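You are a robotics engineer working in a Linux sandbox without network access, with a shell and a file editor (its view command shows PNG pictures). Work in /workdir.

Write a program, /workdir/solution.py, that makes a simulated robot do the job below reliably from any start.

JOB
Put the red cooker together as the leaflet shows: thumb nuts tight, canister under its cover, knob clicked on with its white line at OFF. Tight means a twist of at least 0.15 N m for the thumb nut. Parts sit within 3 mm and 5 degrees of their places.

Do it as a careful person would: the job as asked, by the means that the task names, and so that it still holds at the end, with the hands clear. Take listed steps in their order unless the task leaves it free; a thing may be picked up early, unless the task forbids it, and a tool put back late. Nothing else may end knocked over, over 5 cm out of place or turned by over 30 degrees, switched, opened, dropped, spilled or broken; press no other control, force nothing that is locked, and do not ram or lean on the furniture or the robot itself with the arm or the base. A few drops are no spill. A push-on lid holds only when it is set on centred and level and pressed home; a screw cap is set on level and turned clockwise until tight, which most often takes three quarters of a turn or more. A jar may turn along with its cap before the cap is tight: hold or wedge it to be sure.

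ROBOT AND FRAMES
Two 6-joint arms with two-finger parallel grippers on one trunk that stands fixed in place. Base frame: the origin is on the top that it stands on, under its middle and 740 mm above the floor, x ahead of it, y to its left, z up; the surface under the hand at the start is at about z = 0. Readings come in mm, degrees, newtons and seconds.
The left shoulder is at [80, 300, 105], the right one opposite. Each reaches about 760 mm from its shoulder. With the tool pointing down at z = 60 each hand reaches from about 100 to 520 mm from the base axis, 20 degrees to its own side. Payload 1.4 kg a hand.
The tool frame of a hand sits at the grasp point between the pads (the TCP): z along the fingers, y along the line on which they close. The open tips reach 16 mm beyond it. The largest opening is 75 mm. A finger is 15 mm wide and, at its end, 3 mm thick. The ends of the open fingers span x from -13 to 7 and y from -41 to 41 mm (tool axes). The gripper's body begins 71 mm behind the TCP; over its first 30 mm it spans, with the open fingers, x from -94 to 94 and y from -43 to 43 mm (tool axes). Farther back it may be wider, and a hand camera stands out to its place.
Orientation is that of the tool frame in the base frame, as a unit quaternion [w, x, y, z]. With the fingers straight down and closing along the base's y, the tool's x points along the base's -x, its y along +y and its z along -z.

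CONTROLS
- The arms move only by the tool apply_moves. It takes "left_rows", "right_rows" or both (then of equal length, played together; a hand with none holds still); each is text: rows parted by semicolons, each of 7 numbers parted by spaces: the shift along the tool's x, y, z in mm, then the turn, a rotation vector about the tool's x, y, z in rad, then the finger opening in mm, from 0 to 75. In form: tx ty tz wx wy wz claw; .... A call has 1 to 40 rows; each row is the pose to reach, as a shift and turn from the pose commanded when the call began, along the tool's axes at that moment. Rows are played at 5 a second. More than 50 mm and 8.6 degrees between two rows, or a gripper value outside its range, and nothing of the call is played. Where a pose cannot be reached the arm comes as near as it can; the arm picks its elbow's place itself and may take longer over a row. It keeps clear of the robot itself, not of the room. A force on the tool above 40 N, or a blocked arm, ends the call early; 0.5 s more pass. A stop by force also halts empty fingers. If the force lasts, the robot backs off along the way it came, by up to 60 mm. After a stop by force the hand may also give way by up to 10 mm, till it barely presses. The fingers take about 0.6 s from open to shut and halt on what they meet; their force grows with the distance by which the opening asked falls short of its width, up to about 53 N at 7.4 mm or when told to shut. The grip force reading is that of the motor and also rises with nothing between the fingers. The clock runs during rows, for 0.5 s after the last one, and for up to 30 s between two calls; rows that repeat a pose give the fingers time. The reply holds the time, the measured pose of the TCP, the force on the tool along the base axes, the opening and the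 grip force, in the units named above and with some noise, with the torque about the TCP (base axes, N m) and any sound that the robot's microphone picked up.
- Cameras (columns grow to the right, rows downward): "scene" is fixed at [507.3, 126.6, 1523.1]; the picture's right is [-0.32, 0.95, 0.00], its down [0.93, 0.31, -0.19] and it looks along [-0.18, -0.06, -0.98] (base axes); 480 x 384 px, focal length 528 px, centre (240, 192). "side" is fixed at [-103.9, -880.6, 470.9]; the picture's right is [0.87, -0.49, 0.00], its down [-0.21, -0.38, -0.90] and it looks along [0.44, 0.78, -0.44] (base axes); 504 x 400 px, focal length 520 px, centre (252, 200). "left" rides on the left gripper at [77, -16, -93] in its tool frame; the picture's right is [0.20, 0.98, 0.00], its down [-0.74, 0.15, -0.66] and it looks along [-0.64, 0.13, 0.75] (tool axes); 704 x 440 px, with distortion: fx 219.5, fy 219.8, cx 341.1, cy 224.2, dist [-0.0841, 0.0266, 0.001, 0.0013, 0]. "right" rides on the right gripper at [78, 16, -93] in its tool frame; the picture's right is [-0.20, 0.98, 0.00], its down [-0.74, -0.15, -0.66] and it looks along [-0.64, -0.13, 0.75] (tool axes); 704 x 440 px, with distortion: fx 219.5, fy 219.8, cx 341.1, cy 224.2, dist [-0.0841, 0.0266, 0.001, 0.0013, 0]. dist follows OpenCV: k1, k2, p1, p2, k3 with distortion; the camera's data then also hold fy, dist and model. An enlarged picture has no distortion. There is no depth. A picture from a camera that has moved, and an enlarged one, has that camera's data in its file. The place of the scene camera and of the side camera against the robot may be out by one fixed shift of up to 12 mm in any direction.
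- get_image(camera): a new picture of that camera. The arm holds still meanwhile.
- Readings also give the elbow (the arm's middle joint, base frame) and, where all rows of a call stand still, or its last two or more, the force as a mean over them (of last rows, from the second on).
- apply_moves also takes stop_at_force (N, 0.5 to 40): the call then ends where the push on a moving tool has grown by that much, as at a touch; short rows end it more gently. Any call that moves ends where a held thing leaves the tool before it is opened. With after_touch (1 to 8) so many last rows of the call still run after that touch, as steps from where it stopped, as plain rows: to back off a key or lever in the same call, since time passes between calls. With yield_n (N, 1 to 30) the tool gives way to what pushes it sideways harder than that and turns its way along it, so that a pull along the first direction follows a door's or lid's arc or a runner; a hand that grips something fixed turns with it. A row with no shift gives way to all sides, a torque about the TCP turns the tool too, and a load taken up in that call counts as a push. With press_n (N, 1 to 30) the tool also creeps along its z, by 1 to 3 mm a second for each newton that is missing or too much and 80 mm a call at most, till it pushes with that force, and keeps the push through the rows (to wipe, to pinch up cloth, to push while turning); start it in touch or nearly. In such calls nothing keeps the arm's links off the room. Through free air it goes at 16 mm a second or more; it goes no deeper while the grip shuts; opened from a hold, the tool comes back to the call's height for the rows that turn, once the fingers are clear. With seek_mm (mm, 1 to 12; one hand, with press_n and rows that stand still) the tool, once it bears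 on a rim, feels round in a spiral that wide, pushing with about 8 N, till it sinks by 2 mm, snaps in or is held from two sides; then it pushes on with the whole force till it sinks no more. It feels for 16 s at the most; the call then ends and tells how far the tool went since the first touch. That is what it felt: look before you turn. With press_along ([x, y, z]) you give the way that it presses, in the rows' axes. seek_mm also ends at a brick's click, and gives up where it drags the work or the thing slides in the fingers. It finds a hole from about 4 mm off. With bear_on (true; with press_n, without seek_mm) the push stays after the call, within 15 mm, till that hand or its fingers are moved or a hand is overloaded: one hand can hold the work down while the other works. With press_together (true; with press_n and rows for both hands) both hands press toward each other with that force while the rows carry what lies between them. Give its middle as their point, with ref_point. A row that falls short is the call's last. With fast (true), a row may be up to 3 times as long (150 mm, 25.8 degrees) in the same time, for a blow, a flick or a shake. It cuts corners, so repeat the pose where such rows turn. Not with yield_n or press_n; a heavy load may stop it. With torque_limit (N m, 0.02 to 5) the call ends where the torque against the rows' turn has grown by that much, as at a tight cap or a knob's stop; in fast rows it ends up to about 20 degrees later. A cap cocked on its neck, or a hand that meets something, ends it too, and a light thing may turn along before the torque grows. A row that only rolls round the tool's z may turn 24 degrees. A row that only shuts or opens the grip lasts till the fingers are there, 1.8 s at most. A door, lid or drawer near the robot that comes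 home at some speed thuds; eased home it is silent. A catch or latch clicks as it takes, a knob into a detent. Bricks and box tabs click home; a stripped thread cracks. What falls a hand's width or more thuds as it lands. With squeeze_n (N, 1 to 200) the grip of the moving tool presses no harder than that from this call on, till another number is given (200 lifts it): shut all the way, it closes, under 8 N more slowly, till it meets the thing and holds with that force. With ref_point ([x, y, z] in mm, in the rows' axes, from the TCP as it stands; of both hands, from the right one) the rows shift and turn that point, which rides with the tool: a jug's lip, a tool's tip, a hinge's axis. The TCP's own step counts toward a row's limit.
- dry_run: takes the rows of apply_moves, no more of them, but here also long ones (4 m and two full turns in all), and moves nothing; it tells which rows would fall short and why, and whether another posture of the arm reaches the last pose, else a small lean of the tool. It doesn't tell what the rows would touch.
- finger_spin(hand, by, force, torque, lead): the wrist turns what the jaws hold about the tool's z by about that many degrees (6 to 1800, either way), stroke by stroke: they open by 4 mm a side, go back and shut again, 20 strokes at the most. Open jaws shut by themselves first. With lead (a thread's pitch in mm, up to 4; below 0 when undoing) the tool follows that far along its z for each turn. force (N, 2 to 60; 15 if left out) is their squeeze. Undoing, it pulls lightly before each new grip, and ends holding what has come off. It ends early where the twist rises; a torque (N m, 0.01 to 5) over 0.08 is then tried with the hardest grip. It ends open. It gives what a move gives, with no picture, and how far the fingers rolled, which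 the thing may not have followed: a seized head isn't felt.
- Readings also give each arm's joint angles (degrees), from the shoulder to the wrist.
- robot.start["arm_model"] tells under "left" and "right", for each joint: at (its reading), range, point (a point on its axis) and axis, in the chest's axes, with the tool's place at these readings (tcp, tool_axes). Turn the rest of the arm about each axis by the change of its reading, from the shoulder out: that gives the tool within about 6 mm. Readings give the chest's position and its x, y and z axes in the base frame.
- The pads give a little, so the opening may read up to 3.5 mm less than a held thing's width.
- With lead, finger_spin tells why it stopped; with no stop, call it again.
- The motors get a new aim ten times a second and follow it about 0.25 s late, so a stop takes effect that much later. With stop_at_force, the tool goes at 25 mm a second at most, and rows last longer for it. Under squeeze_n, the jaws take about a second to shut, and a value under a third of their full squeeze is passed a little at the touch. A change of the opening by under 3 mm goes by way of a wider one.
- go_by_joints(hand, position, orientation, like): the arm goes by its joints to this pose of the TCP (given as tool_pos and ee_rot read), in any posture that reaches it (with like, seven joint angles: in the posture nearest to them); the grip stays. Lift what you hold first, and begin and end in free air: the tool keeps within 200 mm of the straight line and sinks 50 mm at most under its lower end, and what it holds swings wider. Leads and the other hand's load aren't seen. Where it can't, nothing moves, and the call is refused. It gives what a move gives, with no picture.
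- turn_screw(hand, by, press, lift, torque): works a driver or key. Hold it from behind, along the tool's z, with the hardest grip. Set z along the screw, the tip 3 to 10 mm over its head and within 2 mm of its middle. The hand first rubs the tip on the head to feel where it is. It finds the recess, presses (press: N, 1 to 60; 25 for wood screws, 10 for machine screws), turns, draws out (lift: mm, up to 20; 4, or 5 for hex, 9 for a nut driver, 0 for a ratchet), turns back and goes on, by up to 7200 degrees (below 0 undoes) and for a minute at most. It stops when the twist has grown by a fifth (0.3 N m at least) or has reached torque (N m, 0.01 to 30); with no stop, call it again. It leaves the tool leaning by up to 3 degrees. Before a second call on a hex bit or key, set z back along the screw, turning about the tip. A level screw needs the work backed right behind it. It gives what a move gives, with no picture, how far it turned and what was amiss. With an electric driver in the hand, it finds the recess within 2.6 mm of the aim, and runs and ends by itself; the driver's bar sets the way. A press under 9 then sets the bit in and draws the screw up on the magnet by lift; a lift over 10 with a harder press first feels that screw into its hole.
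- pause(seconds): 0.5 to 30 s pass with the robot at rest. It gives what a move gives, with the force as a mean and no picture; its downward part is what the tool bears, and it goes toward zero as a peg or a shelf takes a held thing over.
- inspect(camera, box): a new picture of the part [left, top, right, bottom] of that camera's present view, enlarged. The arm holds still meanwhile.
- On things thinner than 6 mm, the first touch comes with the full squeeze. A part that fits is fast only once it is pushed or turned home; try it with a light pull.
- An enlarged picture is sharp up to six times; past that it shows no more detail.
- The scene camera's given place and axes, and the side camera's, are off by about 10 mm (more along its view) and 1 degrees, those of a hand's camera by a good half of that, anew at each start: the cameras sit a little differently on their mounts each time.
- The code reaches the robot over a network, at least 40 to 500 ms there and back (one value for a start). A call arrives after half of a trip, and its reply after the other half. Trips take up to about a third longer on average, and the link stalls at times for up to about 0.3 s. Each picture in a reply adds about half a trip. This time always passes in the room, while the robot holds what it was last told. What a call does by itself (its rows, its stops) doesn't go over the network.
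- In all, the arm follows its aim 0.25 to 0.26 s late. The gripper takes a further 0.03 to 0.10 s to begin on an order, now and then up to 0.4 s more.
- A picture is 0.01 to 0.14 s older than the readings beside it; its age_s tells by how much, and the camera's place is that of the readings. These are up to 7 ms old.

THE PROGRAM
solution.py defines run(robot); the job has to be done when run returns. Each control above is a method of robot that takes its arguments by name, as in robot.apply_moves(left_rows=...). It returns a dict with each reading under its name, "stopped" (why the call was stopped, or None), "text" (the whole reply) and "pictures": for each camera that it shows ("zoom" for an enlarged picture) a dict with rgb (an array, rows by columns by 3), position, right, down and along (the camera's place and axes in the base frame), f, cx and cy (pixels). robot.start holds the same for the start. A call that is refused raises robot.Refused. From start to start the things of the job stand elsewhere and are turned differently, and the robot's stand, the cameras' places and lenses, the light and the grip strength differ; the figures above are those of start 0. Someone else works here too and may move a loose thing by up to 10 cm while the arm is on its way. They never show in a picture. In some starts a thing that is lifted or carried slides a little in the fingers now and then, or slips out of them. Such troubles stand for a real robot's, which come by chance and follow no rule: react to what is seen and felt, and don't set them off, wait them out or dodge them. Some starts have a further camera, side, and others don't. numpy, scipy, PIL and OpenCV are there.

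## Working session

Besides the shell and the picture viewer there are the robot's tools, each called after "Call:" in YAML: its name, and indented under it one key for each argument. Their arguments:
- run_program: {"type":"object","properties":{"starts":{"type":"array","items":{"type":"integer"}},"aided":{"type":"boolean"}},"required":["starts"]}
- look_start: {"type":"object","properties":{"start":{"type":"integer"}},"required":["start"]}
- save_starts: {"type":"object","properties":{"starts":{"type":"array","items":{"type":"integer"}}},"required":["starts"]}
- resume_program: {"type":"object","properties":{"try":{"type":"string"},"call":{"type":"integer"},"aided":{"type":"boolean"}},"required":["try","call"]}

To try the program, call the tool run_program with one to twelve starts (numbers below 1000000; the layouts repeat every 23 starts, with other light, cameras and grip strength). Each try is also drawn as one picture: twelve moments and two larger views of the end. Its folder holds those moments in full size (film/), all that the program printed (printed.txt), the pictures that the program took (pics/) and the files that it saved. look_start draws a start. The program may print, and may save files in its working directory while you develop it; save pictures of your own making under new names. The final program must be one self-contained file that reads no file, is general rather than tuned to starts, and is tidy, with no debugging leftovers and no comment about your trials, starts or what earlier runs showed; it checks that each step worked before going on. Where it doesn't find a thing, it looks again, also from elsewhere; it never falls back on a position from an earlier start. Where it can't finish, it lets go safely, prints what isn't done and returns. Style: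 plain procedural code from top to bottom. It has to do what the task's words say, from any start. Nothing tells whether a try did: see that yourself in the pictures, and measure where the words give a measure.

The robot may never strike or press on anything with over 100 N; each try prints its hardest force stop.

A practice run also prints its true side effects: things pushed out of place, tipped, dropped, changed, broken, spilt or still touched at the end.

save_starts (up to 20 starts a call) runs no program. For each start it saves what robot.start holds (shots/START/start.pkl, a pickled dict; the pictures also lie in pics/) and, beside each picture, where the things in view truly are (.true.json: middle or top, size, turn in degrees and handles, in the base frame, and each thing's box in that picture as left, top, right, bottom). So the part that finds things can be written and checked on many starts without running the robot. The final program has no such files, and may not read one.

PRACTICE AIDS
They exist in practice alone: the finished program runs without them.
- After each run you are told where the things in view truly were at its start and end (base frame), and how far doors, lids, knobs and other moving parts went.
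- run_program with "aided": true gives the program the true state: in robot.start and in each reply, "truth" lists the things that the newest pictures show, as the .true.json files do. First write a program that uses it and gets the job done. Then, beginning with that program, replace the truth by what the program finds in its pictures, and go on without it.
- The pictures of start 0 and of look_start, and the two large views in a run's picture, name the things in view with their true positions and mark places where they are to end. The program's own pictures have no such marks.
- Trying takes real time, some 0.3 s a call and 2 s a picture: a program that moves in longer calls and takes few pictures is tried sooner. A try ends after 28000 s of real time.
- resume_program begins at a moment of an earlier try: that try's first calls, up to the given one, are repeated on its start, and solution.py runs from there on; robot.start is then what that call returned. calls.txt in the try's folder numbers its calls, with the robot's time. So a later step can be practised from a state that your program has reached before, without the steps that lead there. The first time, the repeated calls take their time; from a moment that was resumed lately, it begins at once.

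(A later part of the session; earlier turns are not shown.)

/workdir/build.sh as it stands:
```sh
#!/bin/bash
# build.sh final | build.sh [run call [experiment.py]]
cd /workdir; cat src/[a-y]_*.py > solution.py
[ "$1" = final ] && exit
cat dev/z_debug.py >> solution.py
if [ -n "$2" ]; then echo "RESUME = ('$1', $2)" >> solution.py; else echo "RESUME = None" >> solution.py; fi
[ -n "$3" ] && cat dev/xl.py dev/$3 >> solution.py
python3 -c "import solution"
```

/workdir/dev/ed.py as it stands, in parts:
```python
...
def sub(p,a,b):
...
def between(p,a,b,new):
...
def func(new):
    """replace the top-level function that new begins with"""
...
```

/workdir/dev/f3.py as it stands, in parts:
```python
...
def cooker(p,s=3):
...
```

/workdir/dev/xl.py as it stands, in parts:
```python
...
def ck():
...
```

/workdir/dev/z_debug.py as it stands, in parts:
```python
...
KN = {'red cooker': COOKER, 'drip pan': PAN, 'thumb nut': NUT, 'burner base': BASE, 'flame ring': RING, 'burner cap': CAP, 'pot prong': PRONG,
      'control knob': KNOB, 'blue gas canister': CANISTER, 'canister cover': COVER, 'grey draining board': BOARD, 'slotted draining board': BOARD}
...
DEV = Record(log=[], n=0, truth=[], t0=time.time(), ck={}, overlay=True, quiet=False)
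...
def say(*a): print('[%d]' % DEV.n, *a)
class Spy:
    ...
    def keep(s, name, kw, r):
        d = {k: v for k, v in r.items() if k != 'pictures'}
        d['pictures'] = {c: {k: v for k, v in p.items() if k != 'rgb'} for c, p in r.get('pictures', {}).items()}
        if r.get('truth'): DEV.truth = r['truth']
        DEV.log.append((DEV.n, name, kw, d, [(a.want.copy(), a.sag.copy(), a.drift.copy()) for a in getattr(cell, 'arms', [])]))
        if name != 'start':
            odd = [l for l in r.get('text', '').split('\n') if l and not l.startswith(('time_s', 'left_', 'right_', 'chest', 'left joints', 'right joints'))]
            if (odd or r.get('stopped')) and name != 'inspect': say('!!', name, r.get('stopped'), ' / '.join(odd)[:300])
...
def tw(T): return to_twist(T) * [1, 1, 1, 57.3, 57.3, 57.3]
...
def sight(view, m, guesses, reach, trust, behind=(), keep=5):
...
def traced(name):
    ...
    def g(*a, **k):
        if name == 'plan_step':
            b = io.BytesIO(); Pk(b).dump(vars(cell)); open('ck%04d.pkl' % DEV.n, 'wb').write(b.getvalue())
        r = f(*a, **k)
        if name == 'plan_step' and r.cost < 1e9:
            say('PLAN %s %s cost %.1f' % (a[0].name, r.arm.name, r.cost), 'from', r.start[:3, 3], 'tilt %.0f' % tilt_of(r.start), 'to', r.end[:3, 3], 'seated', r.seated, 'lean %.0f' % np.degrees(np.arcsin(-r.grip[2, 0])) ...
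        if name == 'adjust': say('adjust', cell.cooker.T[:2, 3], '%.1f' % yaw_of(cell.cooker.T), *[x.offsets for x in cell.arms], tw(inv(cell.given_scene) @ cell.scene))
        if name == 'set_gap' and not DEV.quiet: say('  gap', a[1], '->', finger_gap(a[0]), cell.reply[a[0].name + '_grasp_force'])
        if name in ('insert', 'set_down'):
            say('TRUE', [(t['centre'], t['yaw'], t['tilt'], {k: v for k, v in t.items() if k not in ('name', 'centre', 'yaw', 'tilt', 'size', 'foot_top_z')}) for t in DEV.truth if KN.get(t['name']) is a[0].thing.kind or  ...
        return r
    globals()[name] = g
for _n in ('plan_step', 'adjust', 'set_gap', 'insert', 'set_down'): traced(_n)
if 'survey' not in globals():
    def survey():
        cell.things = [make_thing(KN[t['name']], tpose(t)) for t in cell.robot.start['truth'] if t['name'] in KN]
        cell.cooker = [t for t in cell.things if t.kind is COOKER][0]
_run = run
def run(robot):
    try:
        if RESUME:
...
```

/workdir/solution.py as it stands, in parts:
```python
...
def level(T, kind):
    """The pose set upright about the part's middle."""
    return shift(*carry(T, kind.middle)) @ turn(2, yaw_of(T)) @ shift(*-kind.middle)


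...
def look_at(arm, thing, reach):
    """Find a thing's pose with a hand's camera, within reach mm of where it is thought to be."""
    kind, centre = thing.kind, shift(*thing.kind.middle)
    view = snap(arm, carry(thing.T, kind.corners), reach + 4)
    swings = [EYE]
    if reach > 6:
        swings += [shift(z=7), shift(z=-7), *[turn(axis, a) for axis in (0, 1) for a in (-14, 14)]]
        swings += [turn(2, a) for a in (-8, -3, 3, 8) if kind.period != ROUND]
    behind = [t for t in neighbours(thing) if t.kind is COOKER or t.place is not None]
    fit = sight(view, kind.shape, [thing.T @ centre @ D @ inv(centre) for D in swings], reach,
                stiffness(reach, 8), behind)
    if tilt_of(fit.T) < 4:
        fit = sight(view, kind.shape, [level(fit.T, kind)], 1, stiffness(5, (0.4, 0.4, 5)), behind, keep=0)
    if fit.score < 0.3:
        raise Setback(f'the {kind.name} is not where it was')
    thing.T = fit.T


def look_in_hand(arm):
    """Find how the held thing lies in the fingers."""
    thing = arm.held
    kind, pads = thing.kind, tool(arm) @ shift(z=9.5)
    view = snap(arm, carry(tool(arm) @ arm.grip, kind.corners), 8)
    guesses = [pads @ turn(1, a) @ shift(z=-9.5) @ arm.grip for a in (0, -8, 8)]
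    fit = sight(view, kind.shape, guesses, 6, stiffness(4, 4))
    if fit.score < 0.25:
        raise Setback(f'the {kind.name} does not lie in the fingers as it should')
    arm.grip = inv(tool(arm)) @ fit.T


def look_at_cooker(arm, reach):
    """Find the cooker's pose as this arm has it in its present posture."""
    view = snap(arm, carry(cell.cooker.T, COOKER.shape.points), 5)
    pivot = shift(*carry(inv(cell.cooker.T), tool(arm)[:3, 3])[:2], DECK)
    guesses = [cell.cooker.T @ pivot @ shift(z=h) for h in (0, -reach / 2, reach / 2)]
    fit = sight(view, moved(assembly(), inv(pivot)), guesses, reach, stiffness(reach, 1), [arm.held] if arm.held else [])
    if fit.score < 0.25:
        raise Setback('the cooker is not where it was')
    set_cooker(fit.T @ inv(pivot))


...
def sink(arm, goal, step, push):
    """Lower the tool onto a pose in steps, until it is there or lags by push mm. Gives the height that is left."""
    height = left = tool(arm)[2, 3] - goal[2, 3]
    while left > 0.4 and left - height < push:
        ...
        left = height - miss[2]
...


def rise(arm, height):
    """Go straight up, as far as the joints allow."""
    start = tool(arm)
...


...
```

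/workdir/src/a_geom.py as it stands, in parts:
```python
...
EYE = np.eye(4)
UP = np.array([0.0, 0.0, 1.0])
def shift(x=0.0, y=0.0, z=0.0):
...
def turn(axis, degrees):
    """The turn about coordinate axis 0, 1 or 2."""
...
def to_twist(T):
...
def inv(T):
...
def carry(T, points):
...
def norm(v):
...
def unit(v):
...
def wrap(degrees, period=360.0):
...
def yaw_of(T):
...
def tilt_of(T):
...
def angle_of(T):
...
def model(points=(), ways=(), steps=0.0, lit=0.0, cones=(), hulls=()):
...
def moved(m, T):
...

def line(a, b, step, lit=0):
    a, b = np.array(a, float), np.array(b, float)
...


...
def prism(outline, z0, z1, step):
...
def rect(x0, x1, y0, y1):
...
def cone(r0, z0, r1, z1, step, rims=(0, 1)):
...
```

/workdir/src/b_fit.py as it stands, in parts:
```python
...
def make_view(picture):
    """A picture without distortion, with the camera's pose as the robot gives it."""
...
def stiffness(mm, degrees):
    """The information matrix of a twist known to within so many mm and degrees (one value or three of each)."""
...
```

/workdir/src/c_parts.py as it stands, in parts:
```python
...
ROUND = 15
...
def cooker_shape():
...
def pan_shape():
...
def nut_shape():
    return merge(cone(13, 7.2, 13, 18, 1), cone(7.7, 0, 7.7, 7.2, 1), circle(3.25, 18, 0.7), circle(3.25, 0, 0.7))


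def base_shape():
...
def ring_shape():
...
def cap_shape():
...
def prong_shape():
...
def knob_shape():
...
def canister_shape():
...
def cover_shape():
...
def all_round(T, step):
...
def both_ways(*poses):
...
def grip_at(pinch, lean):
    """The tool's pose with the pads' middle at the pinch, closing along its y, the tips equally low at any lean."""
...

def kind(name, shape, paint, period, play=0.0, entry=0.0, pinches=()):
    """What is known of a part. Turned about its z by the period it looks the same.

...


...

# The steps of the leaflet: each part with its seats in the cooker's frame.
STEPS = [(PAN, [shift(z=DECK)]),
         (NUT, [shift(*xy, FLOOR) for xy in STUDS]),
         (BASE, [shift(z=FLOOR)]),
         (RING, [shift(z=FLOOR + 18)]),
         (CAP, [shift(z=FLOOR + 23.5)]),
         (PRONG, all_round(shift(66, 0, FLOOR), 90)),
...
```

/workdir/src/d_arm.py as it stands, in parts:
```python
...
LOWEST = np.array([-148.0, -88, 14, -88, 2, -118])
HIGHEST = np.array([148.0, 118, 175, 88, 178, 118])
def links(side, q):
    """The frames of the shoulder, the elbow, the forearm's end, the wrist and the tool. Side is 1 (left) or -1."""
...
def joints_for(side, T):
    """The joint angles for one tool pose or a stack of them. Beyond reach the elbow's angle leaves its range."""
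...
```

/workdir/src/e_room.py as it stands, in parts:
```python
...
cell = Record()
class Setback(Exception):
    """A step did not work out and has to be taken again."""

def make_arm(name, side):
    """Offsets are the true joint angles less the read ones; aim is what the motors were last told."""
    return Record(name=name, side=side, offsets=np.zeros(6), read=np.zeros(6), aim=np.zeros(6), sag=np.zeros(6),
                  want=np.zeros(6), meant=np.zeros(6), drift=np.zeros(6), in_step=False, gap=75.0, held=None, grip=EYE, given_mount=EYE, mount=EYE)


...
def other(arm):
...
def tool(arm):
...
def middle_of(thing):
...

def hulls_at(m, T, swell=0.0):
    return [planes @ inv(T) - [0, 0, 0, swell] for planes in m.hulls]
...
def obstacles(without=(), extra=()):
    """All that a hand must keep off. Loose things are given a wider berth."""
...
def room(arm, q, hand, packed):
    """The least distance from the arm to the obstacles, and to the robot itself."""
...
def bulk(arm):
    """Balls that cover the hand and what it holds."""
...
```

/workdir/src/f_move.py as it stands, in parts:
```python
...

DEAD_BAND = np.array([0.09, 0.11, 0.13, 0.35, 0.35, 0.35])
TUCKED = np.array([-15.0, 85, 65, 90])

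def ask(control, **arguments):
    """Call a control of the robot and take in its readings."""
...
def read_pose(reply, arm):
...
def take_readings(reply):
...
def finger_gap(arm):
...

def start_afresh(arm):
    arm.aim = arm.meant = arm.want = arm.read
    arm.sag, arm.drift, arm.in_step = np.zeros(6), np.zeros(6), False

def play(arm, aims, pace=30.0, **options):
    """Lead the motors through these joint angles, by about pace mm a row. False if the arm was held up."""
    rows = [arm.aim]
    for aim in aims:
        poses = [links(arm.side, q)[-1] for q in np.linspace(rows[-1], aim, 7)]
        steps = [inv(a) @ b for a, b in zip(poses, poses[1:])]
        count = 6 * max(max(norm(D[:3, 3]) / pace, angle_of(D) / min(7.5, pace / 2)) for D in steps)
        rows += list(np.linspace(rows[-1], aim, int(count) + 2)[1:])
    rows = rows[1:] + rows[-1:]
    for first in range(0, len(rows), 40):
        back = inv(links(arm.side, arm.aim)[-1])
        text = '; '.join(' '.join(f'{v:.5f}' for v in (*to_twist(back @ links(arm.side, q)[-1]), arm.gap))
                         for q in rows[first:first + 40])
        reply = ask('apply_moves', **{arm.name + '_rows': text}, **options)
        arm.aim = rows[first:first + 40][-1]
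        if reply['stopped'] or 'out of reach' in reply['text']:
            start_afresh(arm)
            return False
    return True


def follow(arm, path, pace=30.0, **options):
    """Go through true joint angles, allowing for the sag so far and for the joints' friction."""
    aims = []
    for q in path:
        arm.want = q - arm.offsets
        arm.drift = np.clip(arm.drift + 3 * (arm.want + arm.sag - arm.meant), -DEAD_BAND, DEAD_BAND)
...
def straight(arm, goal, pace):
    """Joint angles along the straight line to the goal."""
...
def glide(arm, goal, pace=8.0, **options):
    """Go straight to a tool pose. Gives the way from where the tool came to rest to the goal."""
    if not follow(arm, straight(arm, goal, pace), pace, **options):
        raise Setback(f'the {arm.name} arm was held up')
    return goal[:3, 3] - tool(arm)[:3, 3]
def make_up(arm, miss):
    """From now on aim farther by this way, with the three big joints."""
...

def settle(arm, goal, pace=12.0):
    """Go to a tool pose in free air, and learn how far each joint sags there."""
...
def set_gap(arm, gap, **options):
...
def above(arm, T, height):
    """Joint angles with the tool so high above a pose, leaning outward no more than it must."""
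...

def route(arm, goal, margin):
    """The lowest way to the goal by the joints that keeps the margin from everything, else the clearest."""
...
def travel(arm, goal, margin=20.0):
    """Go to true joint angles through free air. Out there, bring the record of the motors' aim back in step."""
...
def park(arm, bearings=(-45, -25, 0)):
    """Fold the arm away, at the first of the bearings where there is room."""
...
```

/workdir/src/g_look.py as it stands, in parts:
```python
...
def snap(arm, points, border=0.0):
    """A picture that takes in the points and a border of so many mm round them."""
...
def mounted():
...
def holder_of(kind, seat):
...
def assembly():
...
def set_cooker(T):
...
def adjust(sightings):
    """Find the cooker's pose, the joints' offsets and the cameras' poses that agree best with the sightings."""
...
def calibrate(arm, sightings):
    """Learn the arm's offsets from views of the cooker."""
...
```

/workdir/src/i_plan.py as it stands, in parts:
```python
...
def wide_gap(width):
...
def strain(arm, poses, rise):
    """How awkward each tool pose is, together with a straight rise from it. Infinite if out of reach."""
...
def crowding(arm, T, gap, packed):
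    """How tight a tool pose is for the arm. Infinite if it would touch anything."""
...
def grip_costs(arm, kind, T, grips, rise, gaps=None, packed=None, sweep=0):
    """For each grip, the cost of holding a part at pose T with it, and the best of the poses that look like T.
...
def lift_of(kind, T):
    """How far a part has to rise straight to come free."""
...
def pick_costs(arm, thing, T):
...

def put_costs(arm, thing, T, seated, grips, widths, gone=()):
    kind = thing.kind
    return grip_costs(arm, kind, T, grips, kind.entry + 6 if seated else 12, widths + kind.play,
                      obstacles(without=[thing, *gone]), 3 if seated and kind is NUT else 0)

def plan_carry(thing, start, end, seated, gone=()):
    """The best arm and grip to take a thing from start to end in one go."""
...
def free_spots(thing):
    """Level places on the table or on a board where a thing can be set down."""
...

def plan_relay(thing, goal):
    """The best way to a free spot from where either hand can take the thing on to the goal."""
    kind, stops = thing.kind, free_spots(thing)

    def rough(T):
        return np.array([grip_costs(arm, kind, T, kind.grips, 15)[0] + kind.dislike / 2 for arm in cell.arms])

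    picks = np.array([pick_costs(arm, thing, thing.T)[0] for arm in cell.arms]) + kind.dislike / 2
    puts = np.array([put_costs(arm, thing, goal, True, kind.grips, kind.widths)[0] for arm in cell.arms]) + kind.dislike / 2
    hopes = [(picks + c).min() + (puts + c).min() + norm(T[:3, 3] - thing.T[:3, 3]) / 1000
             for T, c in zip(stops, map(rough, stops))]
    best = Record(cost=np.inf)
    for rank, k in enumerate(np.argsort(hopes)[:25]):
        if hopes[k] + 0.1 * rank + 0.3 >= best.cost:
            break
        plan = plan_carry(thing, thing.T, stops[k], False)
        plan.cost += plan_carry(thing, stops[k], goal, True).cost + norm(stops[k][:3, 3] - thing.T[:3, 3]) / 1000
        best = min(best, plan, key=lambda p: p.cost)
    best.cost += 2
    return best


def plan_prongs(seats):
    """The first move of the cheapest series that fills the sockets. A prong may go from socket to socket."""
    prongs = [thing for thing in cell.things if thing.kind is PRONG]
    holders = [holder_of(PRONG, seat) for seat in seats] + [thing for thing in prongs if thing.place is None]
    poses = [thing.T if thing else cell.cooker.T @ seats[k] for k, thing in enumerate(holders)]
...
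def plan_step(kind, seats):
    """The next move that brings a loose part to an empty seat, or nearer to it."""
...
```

View /workdir/tmp/a.png

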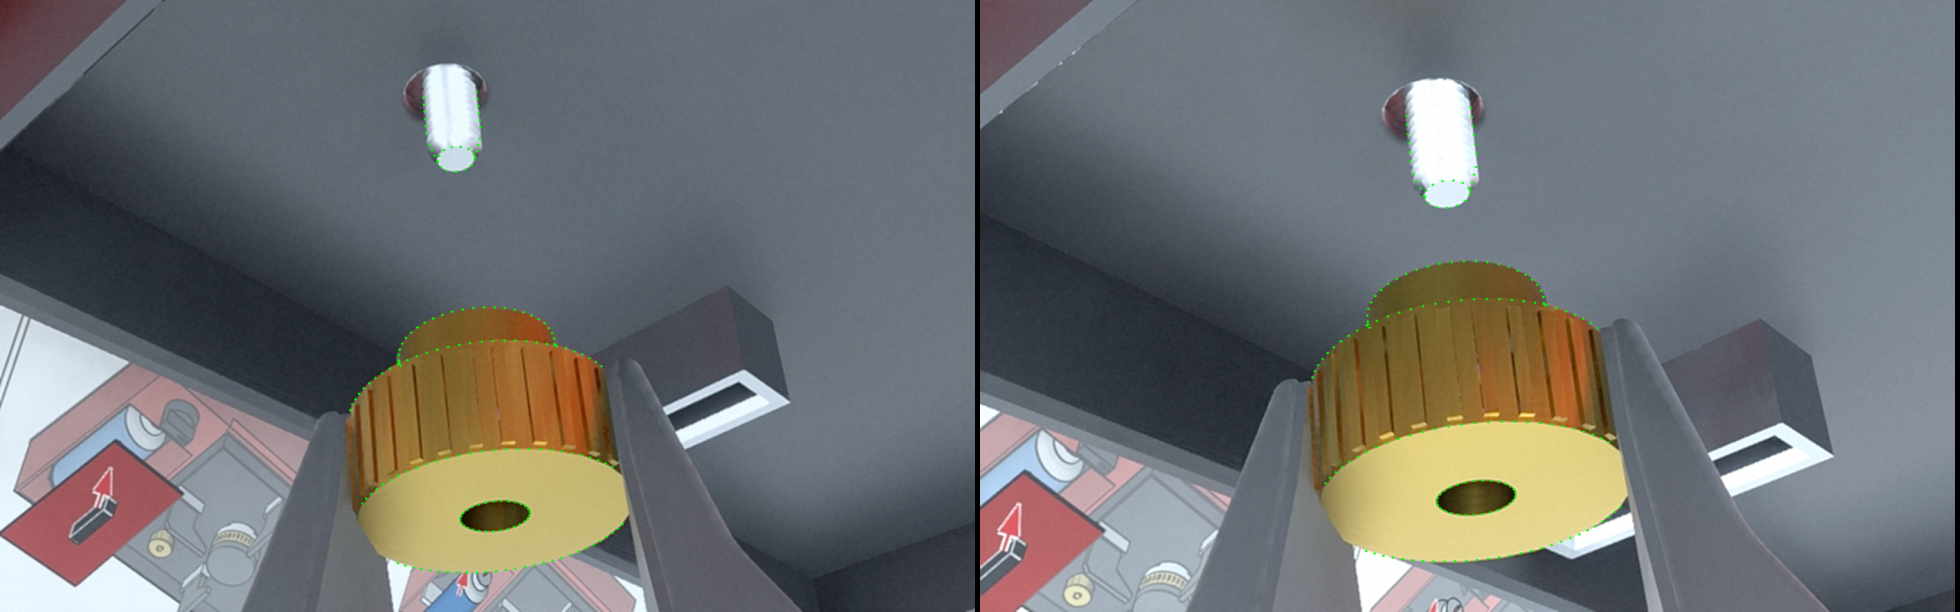

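```bash
cd /workdir/dev && python3 - <<'E'
from ed import *
# ---- geometry
sub('a','def line(a, b','''def portion(m, keep):
    """The model with only those edges whose points pass the test."""
    k = keep(m.points)
    return model(m.points[k], m.ways[k], m.steps[k], m.lit[k], [c for c in m.cones if keep(c[0][None, :3, 3])[0]], m.hulls)


def line(a, b''')
# ---- parts
sub('c','cone(13, 7.2, 13, 18, 1), cone(7.7, 0, 7.7, 7.2, 1)','cone(13, 7, 13, 18, 1), cone(8, 0, 8, 7, 1)')
between('c','def kind(name','# The steps of the leaflet','''def kind(name, shape, paint, period, guide=None, play=0.0, entry=0.0, pinches=()):
    """What is known of a part. Turned about its z by the period it looks the same.

    The guide is the part that centres it. The fingers open by play to let go of it. Lowered to within
    entry of its seat, it begins to engage. Its pinches come in groups with its width there, the best first.
    """
    middle = (shape.points.min(0) + shape.points.max(0)) / 2
    grips = [(grip_at(pinch, lean), width, ((lean - 8) / 22) ** 2 + rank)
             for rank, (width, group) in enumerate(pinches) for pinch in group for lean in range(-65, 71, 5)]
    return Record(name=name, shape=shape, paint=paint, period=period, guide=guide, play=play, entry=entry,
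                  middle=middle, radius=norm(shape.points - middle).max(), spins=np.array(all_round(EYE, period)),
                  corners=shape.points[ConvexHull(shape.points).vertices], grips=np.array([g[0] for g in grips]),
                  widths=np.array([g[1] for g in grips]), dislike=np.array([g[2] for g in grips]))


ACROSS = turn(2, 90)
COOKER = kind('cooker', cooker_shape(), 'red', 360)
BOARD = kind('board', prism(rect(-170, 170, -130, 130), 0, 8, 5), 'grey', 180)
PAN = kind('drip pan', pan_shape(), 'black', 180, COOKER, 12, 22,
           [(2, both_ways(*[turn(2, a) @ shift(x, 104, 14.5) for a in (0, 90) for x in (-26, 26)]))])
NUT = kind('thumb nut', nut_shape(), 'brass', ROUND, COOKER, 14, 9.5, [(26, [shift(z=13)])])
BASE = kind('burner base', base_shape(), 'grey', ROUND, COOKER, 12, 19, [(56, [shift(z=13.5)])])
RING = kind('flame ring', ring_shape(), 'brass', ROUND, BASE, 12, 7, [(58, [shift(z=9.5)])])
CAP = kind('burner cap', cap_shape(), 'black', ROUND, RING, 12, 9, [(58, [shift(z=14.5)])])
PRONG = kind('pot prong', prong_shape(), 'black', 360, PAN, 14, 14, [(5.8, both_ways(shift(11, 0, 38)))])
KNOB = kind('control knob', knob_shape(), 'black', 360, COOKER, 14, 10,
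            [(11.6, both_ways(shift(z=20))), (35.8, both_ways(shift(z=20) @ ACROSS))])
CANISTER = kind('gas canister', canister_shape(), 'blue', 360, COOKER, 6, 28,
                [(50, both_ways(*[shift(0, y, 2) @ ACROSS for y in ys])) for ys in ([8], [-20, 36])])
COVER = kind('canister cover', cover_shape(), 'red', 180, COOKER, 14, 7,
             [(11.6, [shift(z=18) @ ACROSS]), (55.6, [shift(z=18)])])

''')
# ---- room, moving
func('''def make_arm(name, side):
    """Offsets are the true joint angles less the read ones. To read what is wanted, the motors aim beyond it by the sag."""
    zero = np.zeros(6)
    return Record(name=name, side=side, offsets=zero, read=zero, want=zero, sag=zero, aim=zero, in_step=False,
                  gap=75.0, held=None, width=0.0, grip=EYE, given_mount=EYE, seen_mount=EYE, mount=EYE)''')
sub('f','DEAD_BAND = np.array([0.09, 0.11, 0.13, 0.35, 0.35, 0.35])\n','')
func('''def start_afresh(arm):
    arm.aim, arm.want, arm.sag, arm.in_step = arm.read, arm.read, np.zeros(6), False''')
func('''def play(arm, aims, pace=30.0, **options):
    """Lead the motors through these joint angles, by about pace mm a row. False if the arm was held up."""
    rows, degrees = [arm.aim], 16 if options.get('fast') else min(7.5, pace / 2)
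    for aim in aims:
        poses = [links(arm.side, q)[-1] for q in np.linspace(rows[-1], aim, 7)]
        steps = [inv(a) @ b for a, b in zip(poses, poses[1:])]
        count = 6 * max(max(norm(D[:3, 3]) / pace, angle_of(D) / degrees) for D in steps)
        rows += list(np.linspace(rows[-1], aim, int(count) + 2)[1:])
    rows = rows[1:] + rows[-1:]
    for first in range(0, len(rows), 40):
        back = inv(links(arm.side, arm.aim)[-1])
        text = '; '.join(' '.join(f'{v:.5f}' for v in (*to_twist(back @ links(arm.side, q)[-1]), arm.gap))
                         for q in rows[first:first + 40])
        reply = ask('apply_moves', **{arm.name + '_rows': text}, **options)
        arm.aim = rows[first:first + 40][-1]
        if reply['stopped'] or 'out of reach' in reply['text']:
            start_afresh(arm)
            return False
    return True''')
func('''def follow(arm, path, pace=30.0, **options):
    """Go through true joint angles, allowing for the sag so far."""
    wants = np.array(path) - arm.offsets
    arm.want = wants[-1]
    return play(arm, np.clip(wants + arm.sag, LOWEST + 0.5, HIGHEST - 0.5), pace, **options)''')
func('''def settle(arm, goal):
    """Go to a tool pose in free air, and learn how far each joint sags there."""
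    for _ in range(3):
        miss = glide(arm, goal, 12)
        if norm(miss) < 2.5 and abs(arm.want - arm.read).max() < 1:
            break
        learn_sag(arm, 0.8)


def swoop(arm, goal, tolerance):
    """Come down onto a pose again and again by the same loop, so that the joints' friction acts alike, until it is met."""
    aside = turn(2, -arm.side * arm.read[0])[:3, 1]
    loop_poses = [shift(*(s * aside + h * UP)) @ goal for s, h in ((0, 4), (3, 8), (3, 8), (1, 6), (0, 4), (0, 2), (0, 0))]
    for _ in range(5):
        if not follow(arm, joints_for(arm.side, np.array(loop_poses)), 10):
            raise Setback(f'the {arm.name} arm was held up')
        miss = (goal @ arm.grip - tool(arm) @ arm.grip)[:3, 3]
        if norm(miss[:2]) < tolerance and abs(miss[2]) < 1.3 and angle_of(inv(goal) @ tool(arm)) < 0.7:
            break
        learn_sag(arm, 0.85)''')
sub('f','def settle(arm','''def learn_sag(arm, gain):
    arm.sag = np.clip(arm.sag + gain * (arm.want - arm.read), -6, 6)


def settle(arm''')
sub('f','def route(arm','''def hover(arm, T, height):
    """Joint angles about so high above a pose, and farther out if the hand needs room from its own arm."""
    outward = unit(np.r_[T[0, 3] - 60, T[1, 3] - 300 * arm.side, 0])
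    choices = [above(arm, shift(*out * outward) @ T, height) for out in (0, 10, 20, 30, 45)]
    hand, packed = bulk(arm), obstacles()
    return max(choices, key=lambda q: min(*room(arm, q, hand, packed), 8))


def route(arm''')
# ---- planning
func('''def put_costs(arm, thing, T, seated, grips, widths, gone=()):
    kind = thing.kind
    return grip_costs(arm, kind, T, grips, kind.entry + 9 if seated else 12, widths + kind.play,
                      obstacles(without=[thing, *gone]), 3 if seated and kind is NUT else 0)''')
func('''def plan_carry(thing, start, end, seated, gone=(), tip=0):
    """The best arm and grip to take a thing from start to end in one go, where it may arrive tipped by some degrees."""
    kind, plans = thing.kind, []
    tipped = shift(z=abs(tip) / 8) @ turn(1, tip)
    for arm in cell.arms:
        fit = np.isfinite(grip_costs(arm, kind, start, kind.grips, 0)[0] + grip_costs(arm, kind, end, tipped @ kind.grips, 0)[0])
        if fit.any():
            grips, widths = kind.grips[fit], kind.widths[fit]
            picks, starts = pick_costs(arm, thing, start, grips, widths)
            costs = picks + put_costs(arm, thing, end, seated, tipped @ grips, widths, gone)[0] + kind.dislike[fit]
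            k = costs.argmin()
            plans.append(Record(cost=costs[k] + (tip / 12) ** 2, thing=thing, arm=arm, start=starts[k], end=end,
                                tipped=tipped, grip=grips[k], width=widths[k], seated=seated, seat=None))
    return min(plans, key=lambda plan: plan.cost, default=Record(cost=np.inf))''')
func('''def pick_costs(arm, thing, T, grips, widths):
    kind = thing.kind
    packed = obstacles(without=[thing], extra=hulls_at(kind.shape, T))
    return grip_costs(arm, kind, T, grips, lift_of(kind, T), wide_gap(widths), packed)''')
func('''def plan_relay(thing, goal):
    """The best way to a free spot from where either hand can take the thing on to the goal.

    A thing that lies on its side is set down near enough to upright to fall onto its foot.
    """
    kind, grips, widths = thing.kind, thing.kind.grips, thing.kind.widths

    def rough(T, tip):
        return np.array([grip_costs(arm, kind, T, turn(1, tip) @ grips, 15)[0] for arm in cell.arms]) + (tip / 12) ** 2

    picks = np.array([pick_costs(arm, thing, thing.T, grips, widths)[0] for arm in cell.arms]) + kind.dislike
    puts = np.array([put_costs(arm, thing, goal, True, grips, widths)[0] for arm in cell.arms]) + kind.dislike
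    best, spots = Record(cost=np.inf), free_spots(thing)
    onward = [(puts + rough(T, 0)).min() + norm(T[:3, 3] - thing.T[:3, 3]) / 1000 for T in spots]
    for tip in (12, -12, 24, -24) if toppled(thing) else (0,):
        low = carry(turn(1, tip), grips[:, :3, 0])[:, 2]
        usable = np.where((low > -0.72) & (low < 0.56), picks, np.inf)
        hopes = [(usable + rough(T, tip)).min() + rest for T, rest in zip(spots, onward)]
        for rank, k in enumerate(np.argsort(hopes)[:25]):
            if hopes[k] + 0.1 * rank + 0.3 >= best.cost:
                break
            plan = plan_carry(thing, thing.T, spots[k], False, tip=tip)
            plan.cost += plan_carry(thing, spots[k], goal, True).cost + norm(spots[k][:3, 3] - thing.T[:3, 3]) / 1000
            best = min(best, plan, key=lambda p: p.cost)
    best.cost += 2
    return best''')
sub('e','def hulls_at','''def toppled(thing):
    return tilt_of(thing.T) > 38


def hulls_at''')
E
cat > ../src/j_job.py <<'E'


# ---------------------------------------------------------------- close looks

def level(T, kind):
    """The pose set upright about the part's middle."""
    return shift(*carry(T, kind.middle)) @ turn(2, yaw_of(T)) @ shift(*-kind.middle)


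def unrolled(T):
    """A canister's pose, rolled about its axis until its z points up as far as it can."""
    return T @ turn(1, np.degrees(np.arctan2(T[2, 0], T[2, 2])))


def look_at(arm, thing, reach):
    """Find a thing's pose with a hand's camera, within reach mm of where it is thought to be."""
    kind, centre = thing.kind, shift(*thing.kind.middle)
    view = snap(arm, carry(thing.T, kind.corners), reach + 4)
    swings = [EYE]
    if reach > 6:
        swings += [shift(z=7), shift(z=-7), *[turn(2, b) @ turn(0, 16) @ turn(2, -b) for b in range(0, 360, 60)]]
        swings += [turn(2, a) for a in (-8, -3, 3, 8) if kind.period != ROUND]
        swings += [D @ turn(2, 180) for D in swings if kind.period == 360]
    guesses = [thing.T @ centre @ D @ inv(centre) for D in swings]
    behind = [t for t in (cell.cooker, *mounted()) if t is not thing]
    fit = sight(view, kind.shape, guesses, reach, stiffness(reach, 8), behind, keep=len(guesses) // 3 + 2)
    if kind is CANISTER:
        fit.T = unrolled(fit.T)
    if tilt_of(fit.T) < 4:
        fit = sight(view, kind.shape, [level(fit.T, kind)], 1, stiffness(5, (0.7, 0.7, 5)), behind, keep=0)
    if fit.score < 0.38:
        raise Setback(f'the {kind.name} is not where it was')
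    thing.T = fit.T


def holds(arm):
    return max(arm.width - 5, 1.2) < finger_gap(arm) < arm.width + 3


def look_in_hand(arm, also=np.zeros((0, 3))):
    """Find how the held thing lies in the fingers. Gives the picture, which also takes in the further points."""
    kind, pads = arm.held.kind, tool(arm) @ shift(z=9.5)
    if not holds(arm):
        raise Setback(f'the {kind.name} is not in the fingers')
    view = snap(arm, np.r_[carry(tool(arm) @ arm.grip, kind.corners), also], 8)
    guesses = [pads @ turn(1, a) @ shift(z=-9.5) @ arm.grip for a in (0, -5, 5, -12, 12)]
    fit = sight(view, kind.shape, guesses, 8, stiffness(4, 4), [cell.cooker, *mounted()])
    if fit.score < 0.25:
        raise Setback(f'the {kind.name} does not lie in the fingers as it should')
    if kind is CANISTER:
        fit.T = guesses[0] @ unrolled(inv(guesses[0]) @ fit.T)
    arm.grip = inv(tool(arm)) @ fit.T
    return view


def in_pan(points):
    return abs(points[..., :2]).max(-1) < 106


def look_at_cooker(arm, seat, reach, screen):
    """Find the cooker's pose as this arm has it in its present posture, past the thing that screens the seat."""
    m = assembly()
    if mounted():
        m = portion(m, lambda points: in_pan(points) == in_pan(seat[:3, 3]))
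    view = snap(arm, carry(cell.cooker.T, m.points), 5)
    depth = 1.5 if screen.kind is PAN else reach / 2
    guesses = [cell.cooker.T @ seat @ shift(z=h) for h in (0, -depth, depth)]
    fit = sight(view, moved(m, inv(seat)), guesses, reach, stiffness((reach, reach, depth), (0.5, 0.5, 1)), [screen])
    if fit.score < 0.25:
        raise Setback('the cooker is not where it was')
    set_cooker(fit.T @ inv(seat))


def look_at_seat(arm, seat, reach):
    """Find the held thing and the cooker, and then, close up, the very feature that is to take the thing."""
    thing, kind = arm.held, arm.held.kind
    look_at_cooker(arm, seat, reach, thing)
    view = look_in_hand(arm, carry(cell.cooker.T @ seat, kind.corners))
    if kind.radius < 50:
        guide = next(t for t in (cell.cooker, *mounted()) if t.kind is kind.guide)
        m = moved(guide.kind.shape, inv(cell.cooker.T @ seat) @ guide.T)
        m = portion(m, lambda points: norm(points[:, :2]) < kind.radius)
        fit = sight(view, m, [cell.cooker.T @ seat], 1, stiffness((1.2, 1.2, 0.05), 0.02),
                    [t for t in (thing, *mounted()) if t is not guide], keep=0)
        set_cooker(fit.T @ inv(seat))


def off_seat(kind, T, seat):
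    """How far a part at pose T is from its seat, in mm and in degrees."""
    D = inv(cell.cooker.T @ seat) @ T
    twist = 0 if kind.period == ROUND else wrap(yaw_of(D), kind.period)
    lean = np.degrees(np.arcsin(D[2, 1])) if kind is CANISTER else tilt_of(D)
    return np.array([norm(carry(D, kind.middle) - kind.middle), np.hypot(twist, lean)])


# ---------------------------------------------------------------- picking up and putting down

def sink(arm, goal, step, push, steer=False):
    """Lower the tool onto a pose in steps, until it is there or lags by push mm. Gives the height that is left."""
    height = left = tool(arm)[2, 3] - goal[2, 3]
    while left > 0.6 and left - height < push:
        height = max(height - step, min(height - 2, 0))
        miss = glide(arm, shift(z=height) @ goal, 4)
        left = height - miss[2]
        if steer and miss[2] > -2:
            make_up(arm, miss * [0.7, 0.7, 0])
    return left


def rise(arm, height):
    """Go straight up, as far as the joints allow."""
    start = tool(arm)
    follow(arm, [above(arm, start, h) for h in np.linspace(0, height, int(height / 5) + 2)[1:]], 10)


def pick(plan):
    arm, thing, kind = plan.arm, plan.thing, plan.thing.kind
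    depth = carry(thing.T, kind.corners)[:, 2].max() - carry(thing.T @ plan.grip, [0, 0, 16])[2]
    settle(arm, links(arm.side, above(arm, thing.T @ plan.grip, min(depth, 20) + 8))[-1])
    look_at(arm, thing, 5)
    if sink(arm, thing.T @ plan.grip, 8, 4, steer=True) > 5:
        raise Setback(f'the fingers do not get round the {kind.name}')
    set_gap(arm, 0, squeeze_n=200)
    arm.held, arm.width, arm.grip, thing.place = thing, plan.width, inv(tool(arm)) @ thing.T, None
    if not holds(arm):
        raise Setback(f'the fingers missed the {kind.name}')
    rise(arm, lift_of(kind, thing.T) + 18)
    look_in_hand(arm)


def best_spin(plan):
    """Which of the ways to set the held thing at the plan's end suits the hand best."""
    arm = plan.arm
    for grip in inv(arm.grip), plan.grip:
        cost, end = put_costs(arm, plan.thing, plan.end, plan.seated, (plan.tipped @ grip)[None], np.array([arm.width]))
        if cost[0] < np.inf:
            return inv(plan.end) @ end[0]
    raise Setback(f'there is no room to put the {plan.thing.kind.name} down')


def let_go(arm):
    thing = arm.held
    thing.T = tool(arm) @ arm.grip
    set_gap(arm, arm.width + thing.kind.play)
    arm.held = None


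def set_down(plan):
    arm = plan.arm
    end = plan.end @ best_spin(plan) @ plan.tipped
    travel(arm, hover(arm, end @ inv(arm.grip), 30))
    look_in_hand(arm)
    goal = end @ inv(arm.grip)
    settle(arm, shift(z=14) @ goal)
    sink(arm, shift(z=-8) @ goal, 4, 3.5)
    let_go(arm)
    rise(arm, 40)


# ---------------------------------------------------------------- fitting a part

THREAD = 6.3
TIGHT = 0.24
NUDGES = [(0, 0), (0, 0), (-1.2, 0), (1.2, 0), (0, 1.2), (0, -1.2), (-2.4, 0), (2.4, 0)]


def engage(arm, seat):
    """Lower the held thing into its seat. Where it stays on the rim, lift it and try again a little aside."""
    thing, kind = arm.held, arm.held.kind
    clear = 60 if kind is CANISTER else kind.entry
    rest, slack = (THREAD, 1.4) if kind is NUT or kind is KNOB else (0, 3)

    def goal(height):
        return shift(z=height) @ cell.cooker.T @ seat @ inv(arm.grip)

    travel(arm, hover(arm, goal(0), clear + 28))
    look_at_seat(arm, seat, 10)
    for along, across in NUDGES:
        settle(arm, links(arm.side, above(arm, goal(0), clear + 12))[-1])
        look_at_seat(arm, seat, 3)
        nudge = shift(*carry(turn(2, yaw_of(tool(arm) @ turn(1, 180))), [along, across, 0]))
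        swoop(arm, nudge @ goal(kind.entry + 2.5), 0.45 if kind.radius < 50 else 0.8)
        sink(arm, nudge @ goal(rest - 2), 6, 3.5)
        look_at_cooker(arm, seat, 4, thing)
        look_in_hand(arm)
        if off_seat(kind, tool(arm) @ arm.grip, shift(z=rest) @ seat)[0] < slack + 0.6:
            return
        rise(arm, kind.entry + 8)
    raise Setback(f'the {kind.name} does not go into its place')


def twist_on(arm):
    """The torque with which the work holds against a clockwise turn."""
    return cell.reply[arm.name + '_moment'][2]


def stroke_range(arm, nut, seat, grip):
    """The angles about the stud, from the first to the last, through which the hand can turn a nut."""
    packed = obstacles(without=[nut])

    def fits(a):
        T = cell.cooker.T @ seat @ turn(2, a) @ grip
        return strain(arm, T, 8) + crowding(arm, T, 26 + NUT.play, packed) < 7

    first = last = 0
    for _ in range(10):
        last -= 15 * (first - last < 150 and fits(last - 15))
        first += 15 * (first - last < 150 and fits(first + 15))
    return first, min(last, first - 30)


def screw(arm, seat, grip):
    """Run the held nut down its stud, stroke by stroke with a light grip, and tighten it with a hard one."""
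    nut, upright = arm.held, cell.cooker.T @ seat
    first, last = stroke_range(arm, nut, seat, grip)
    centres = {a: (tool(arm) @ arm.grip)[:3, 3] for a in (first, last)}

    def pose(a):
        centre = centres[last] + (centres[first] - centres[last]) * (a - last) / (first - last)
        return shift(*centre - upright[:3, 3]) @ upright @ turn(2, a)

    def sweep(a, b, gap, wait, hold=grip, **options):
        arm.gap = gap
        way = [pose(c) @ hold for c in [a] * wait + list(np.linspace(a, b, int(abs(b - a) / 15.1) + 2)[1:]) + [b]]
        if not follow(arm, joints_for(arm.side, np.array(way)), 60, fast=True, **options):
            raise Setback(f'the {arm.name} arm was held up')
        return way[-1][:3, 3] - tool(arm)[:3, 3]

    def find_centre(a):
        nut.T = pose(a)
        look_at(arm, nut, 6)
        centres[a] = middle_of(nut) - NUT.middle

    sweep(0, last, 0, 0, inv(arm.grip))
    let_go(arm)
    idle, wide = [0.08], arm.gap
    for stroke in range(int(360 * (THREAD + 3) / (first - last)) + 4):
        if stroke % 4 == 0:
            set_gap(arm, wide)
            find_centre(last)
        miss = sweep(last, first, wide, 3)
        make_up(arm, 0.8 * miss)
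        if stroke % 4 == 0:
            find_centre(first)
        if stroke % 4 == 0 or norm(miss) > 2:
            sweep(first, first, wide, 0)
        sweep(first, first - 2.5, 0, 3, squeeze_n=200)
        a, twists = first - 2.5, [twist_on(arm) - np.median(idle)]
        while 0.08 < twists[-1] < TIGHT and len(twists) < 14:
            sweep(a, a - 1.2, 0, 0)
            a -= 1.2
            twists.append(twist_on(arm) - np.median(idle))
        if twists[-1] >= TIGHT or (len(twists) == 14 and np.median(twists[7:]) > 0.18):
            set_gap(arm, wide)
            return
        idle.append(min(twist_on(arm), 0.16))
        sweep(a, last, 0, 0, squeeze_n=18)
    raise Setback('the thumb nut does not come tight')


def click_on(arm):
    """Press the held knob down its spindle until it clicks."""
    start = tool(arm)
    for depth in range(3, 31, 3):
        if not follow(arm, straight(arm, shift(z=-depth) @ start, 3), 3) or 'click' in cell.reply['text']:
            break
        print('press', depth, tool(arm)[:3, 3] - start[:3, 3], cell.reply[arm.name + '_force'])
    glide(arm, tool(arm))


def insert(plan):
    """Fit the held thing, let go of it and see that it sits as it should."""
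    arm, thing, kind = plan.arm, plan.thing, plan.thing.kind
    seat = plan.seat @ best_spin(plan)
    engage(arm, seat)
    if kind is KNOB:
        click_on(arm)
    if kind is NUT:
        screw(arm, seat, plan.grip)
    else:
        let_go(arm)
    rise(arm, 45 if kind is CANISTER else 28)
    thing.T = cell.cooker.T @ seat
    look_at_cooker(arm, seat, 5, thing)
    thing.T = cell.cooker.T @ seat
    look_at(arm, thing, 5)
    print('off', off_seat(kind, thing.T, seat), to_twist(inv(cell.cooker.T @ seat) @ thing.T))
    thing.place = seat


def move_part(kind, seats):
    """Take one part to its seat, or to a better place on the way there."""
    set_cooker(shift(*cell.cooker.T[:2, 3]) @ turn(2, yaw_of(cell.cooker.T)))
    plan = plan_step(kind, seats)
    if plan.cost == np.inf:
        raise Setback(f'no hand can bring the {kind.name} to its place')
    arm, thing = plan.arm, plan.thing
    thing.T = plan.start
    park(other(arm))
    arm.gap = wide_gap(plan.width)
    travel(arm, hover(arm, thing.T @ plan.grip, 55))
    look_at(arm, thing, 20)
    if norm((thing.T - plan.start)[:3, 3]) < 12 and angle_of(inv(thing.T) @ plan.start) < 8:
        pick(plan)
        insert(plan) if plan.seated else set_down(plan)


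def do_step(kind, seats):
    for _ in range(4 * len(seats) + 4):
        if all(holder_of(kind, seat) for seat in seats):
            return True
        move_part(kind, seats)
    return False


def wake(robot):
    cell.robot, cell.lenses = robot, robot.start['pictures']
    cell.arms = [make_arm('left', 1), make_arm('right', -1)]
    cell.things, cell.fixtures, cell.cooker = [], [], None
    cell.scene = cell.given_scene = make_view(cell.lenses['scene']).T
    take_readings(robot.start)
    for arm in cell.arms:
        arm.mount = arm.seen_mount = arm.given_mount = inv(read_pose(robot.start, arm)) @ make_view(cell.lenses[arm.name]).T
        start_afresh(arm)


def get_ready():
    for arm in cell.arms:
        park(arm, [0])
    survey()
    view = snap(None, carry(cell.cooker.T, COOKER.corners), 30)
    sightings = [(view, sight(view, COOKER.shape, [cell.cooker.T], 30, stiffness(25, 2)))]
    adjust(sightings)
    for arm in cell.arms[::-1]:
        park(other(arm))
        calibrate(arm, sightings)


def run(robot):
    wake(robot)
    get_ready()
    for kind, seats in STEPS:
        do_step(kind, seats)
E
python3 - <<'E'
from ed import *
sub('z_debug.py',"[(a.want.copy(), a.sag.copy(), a.drift.copy()) for","[(a.aim.copy(), a.sag.copy()) for")
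sub('z_debug.py',"        if name in ('insert', 'set_down'):","""        if name == 'sink': say('  sink left %.1f' % r, cell.reply[a[0].name + '_force'], (tool(a[0]) - a[1])[:2, 3])
        if name == 'swoop': say('  swoop', tw(inv(a[1]) @ tool(a[0])))
        if name == 'off_seat': say('  off_seat', r, tw(inv(cell.cooker.T @ a[2]) @ a[1]), [(t['centre'], t['yaw'], t['tilt']) for t in DEV.truth if KN.get(t['name']) is a[0] and norm(t['centre'] - a[1][:3, 3]) < 40])
        if name == 'stroke_range': say('  strokes', r)
        if name == 'twist_on' and DEV.ck.get('tw') != DEV.n: DEV.ck['tw'] = DEV.n; print('%.2f' % r, end=' ')
        if name in ('insert', 'set_down'):""")
sub('z_debug.py',"'insert', 'set_down'): traced","'insert', 'set_down', 'sink', 'swoop', 'off_seat', 'stroke_range', 'twist_on'): traced")
sub('z_debug.py',"""        cell.cooker = [t for t in cell.things if t.kind is COOKER][0]
""","""        cell.cooker = [t for t in cell.things if t.kind is COOKER][0]
        for r in range(5):
            for c in range(5): cell.robot.inspect(camera='scene', box=[95 * c, 76 * r, 95 * c + 100, 76 * r + 80])
""")
E
cd .. && ./build.sh
```

```text
(no output)
```

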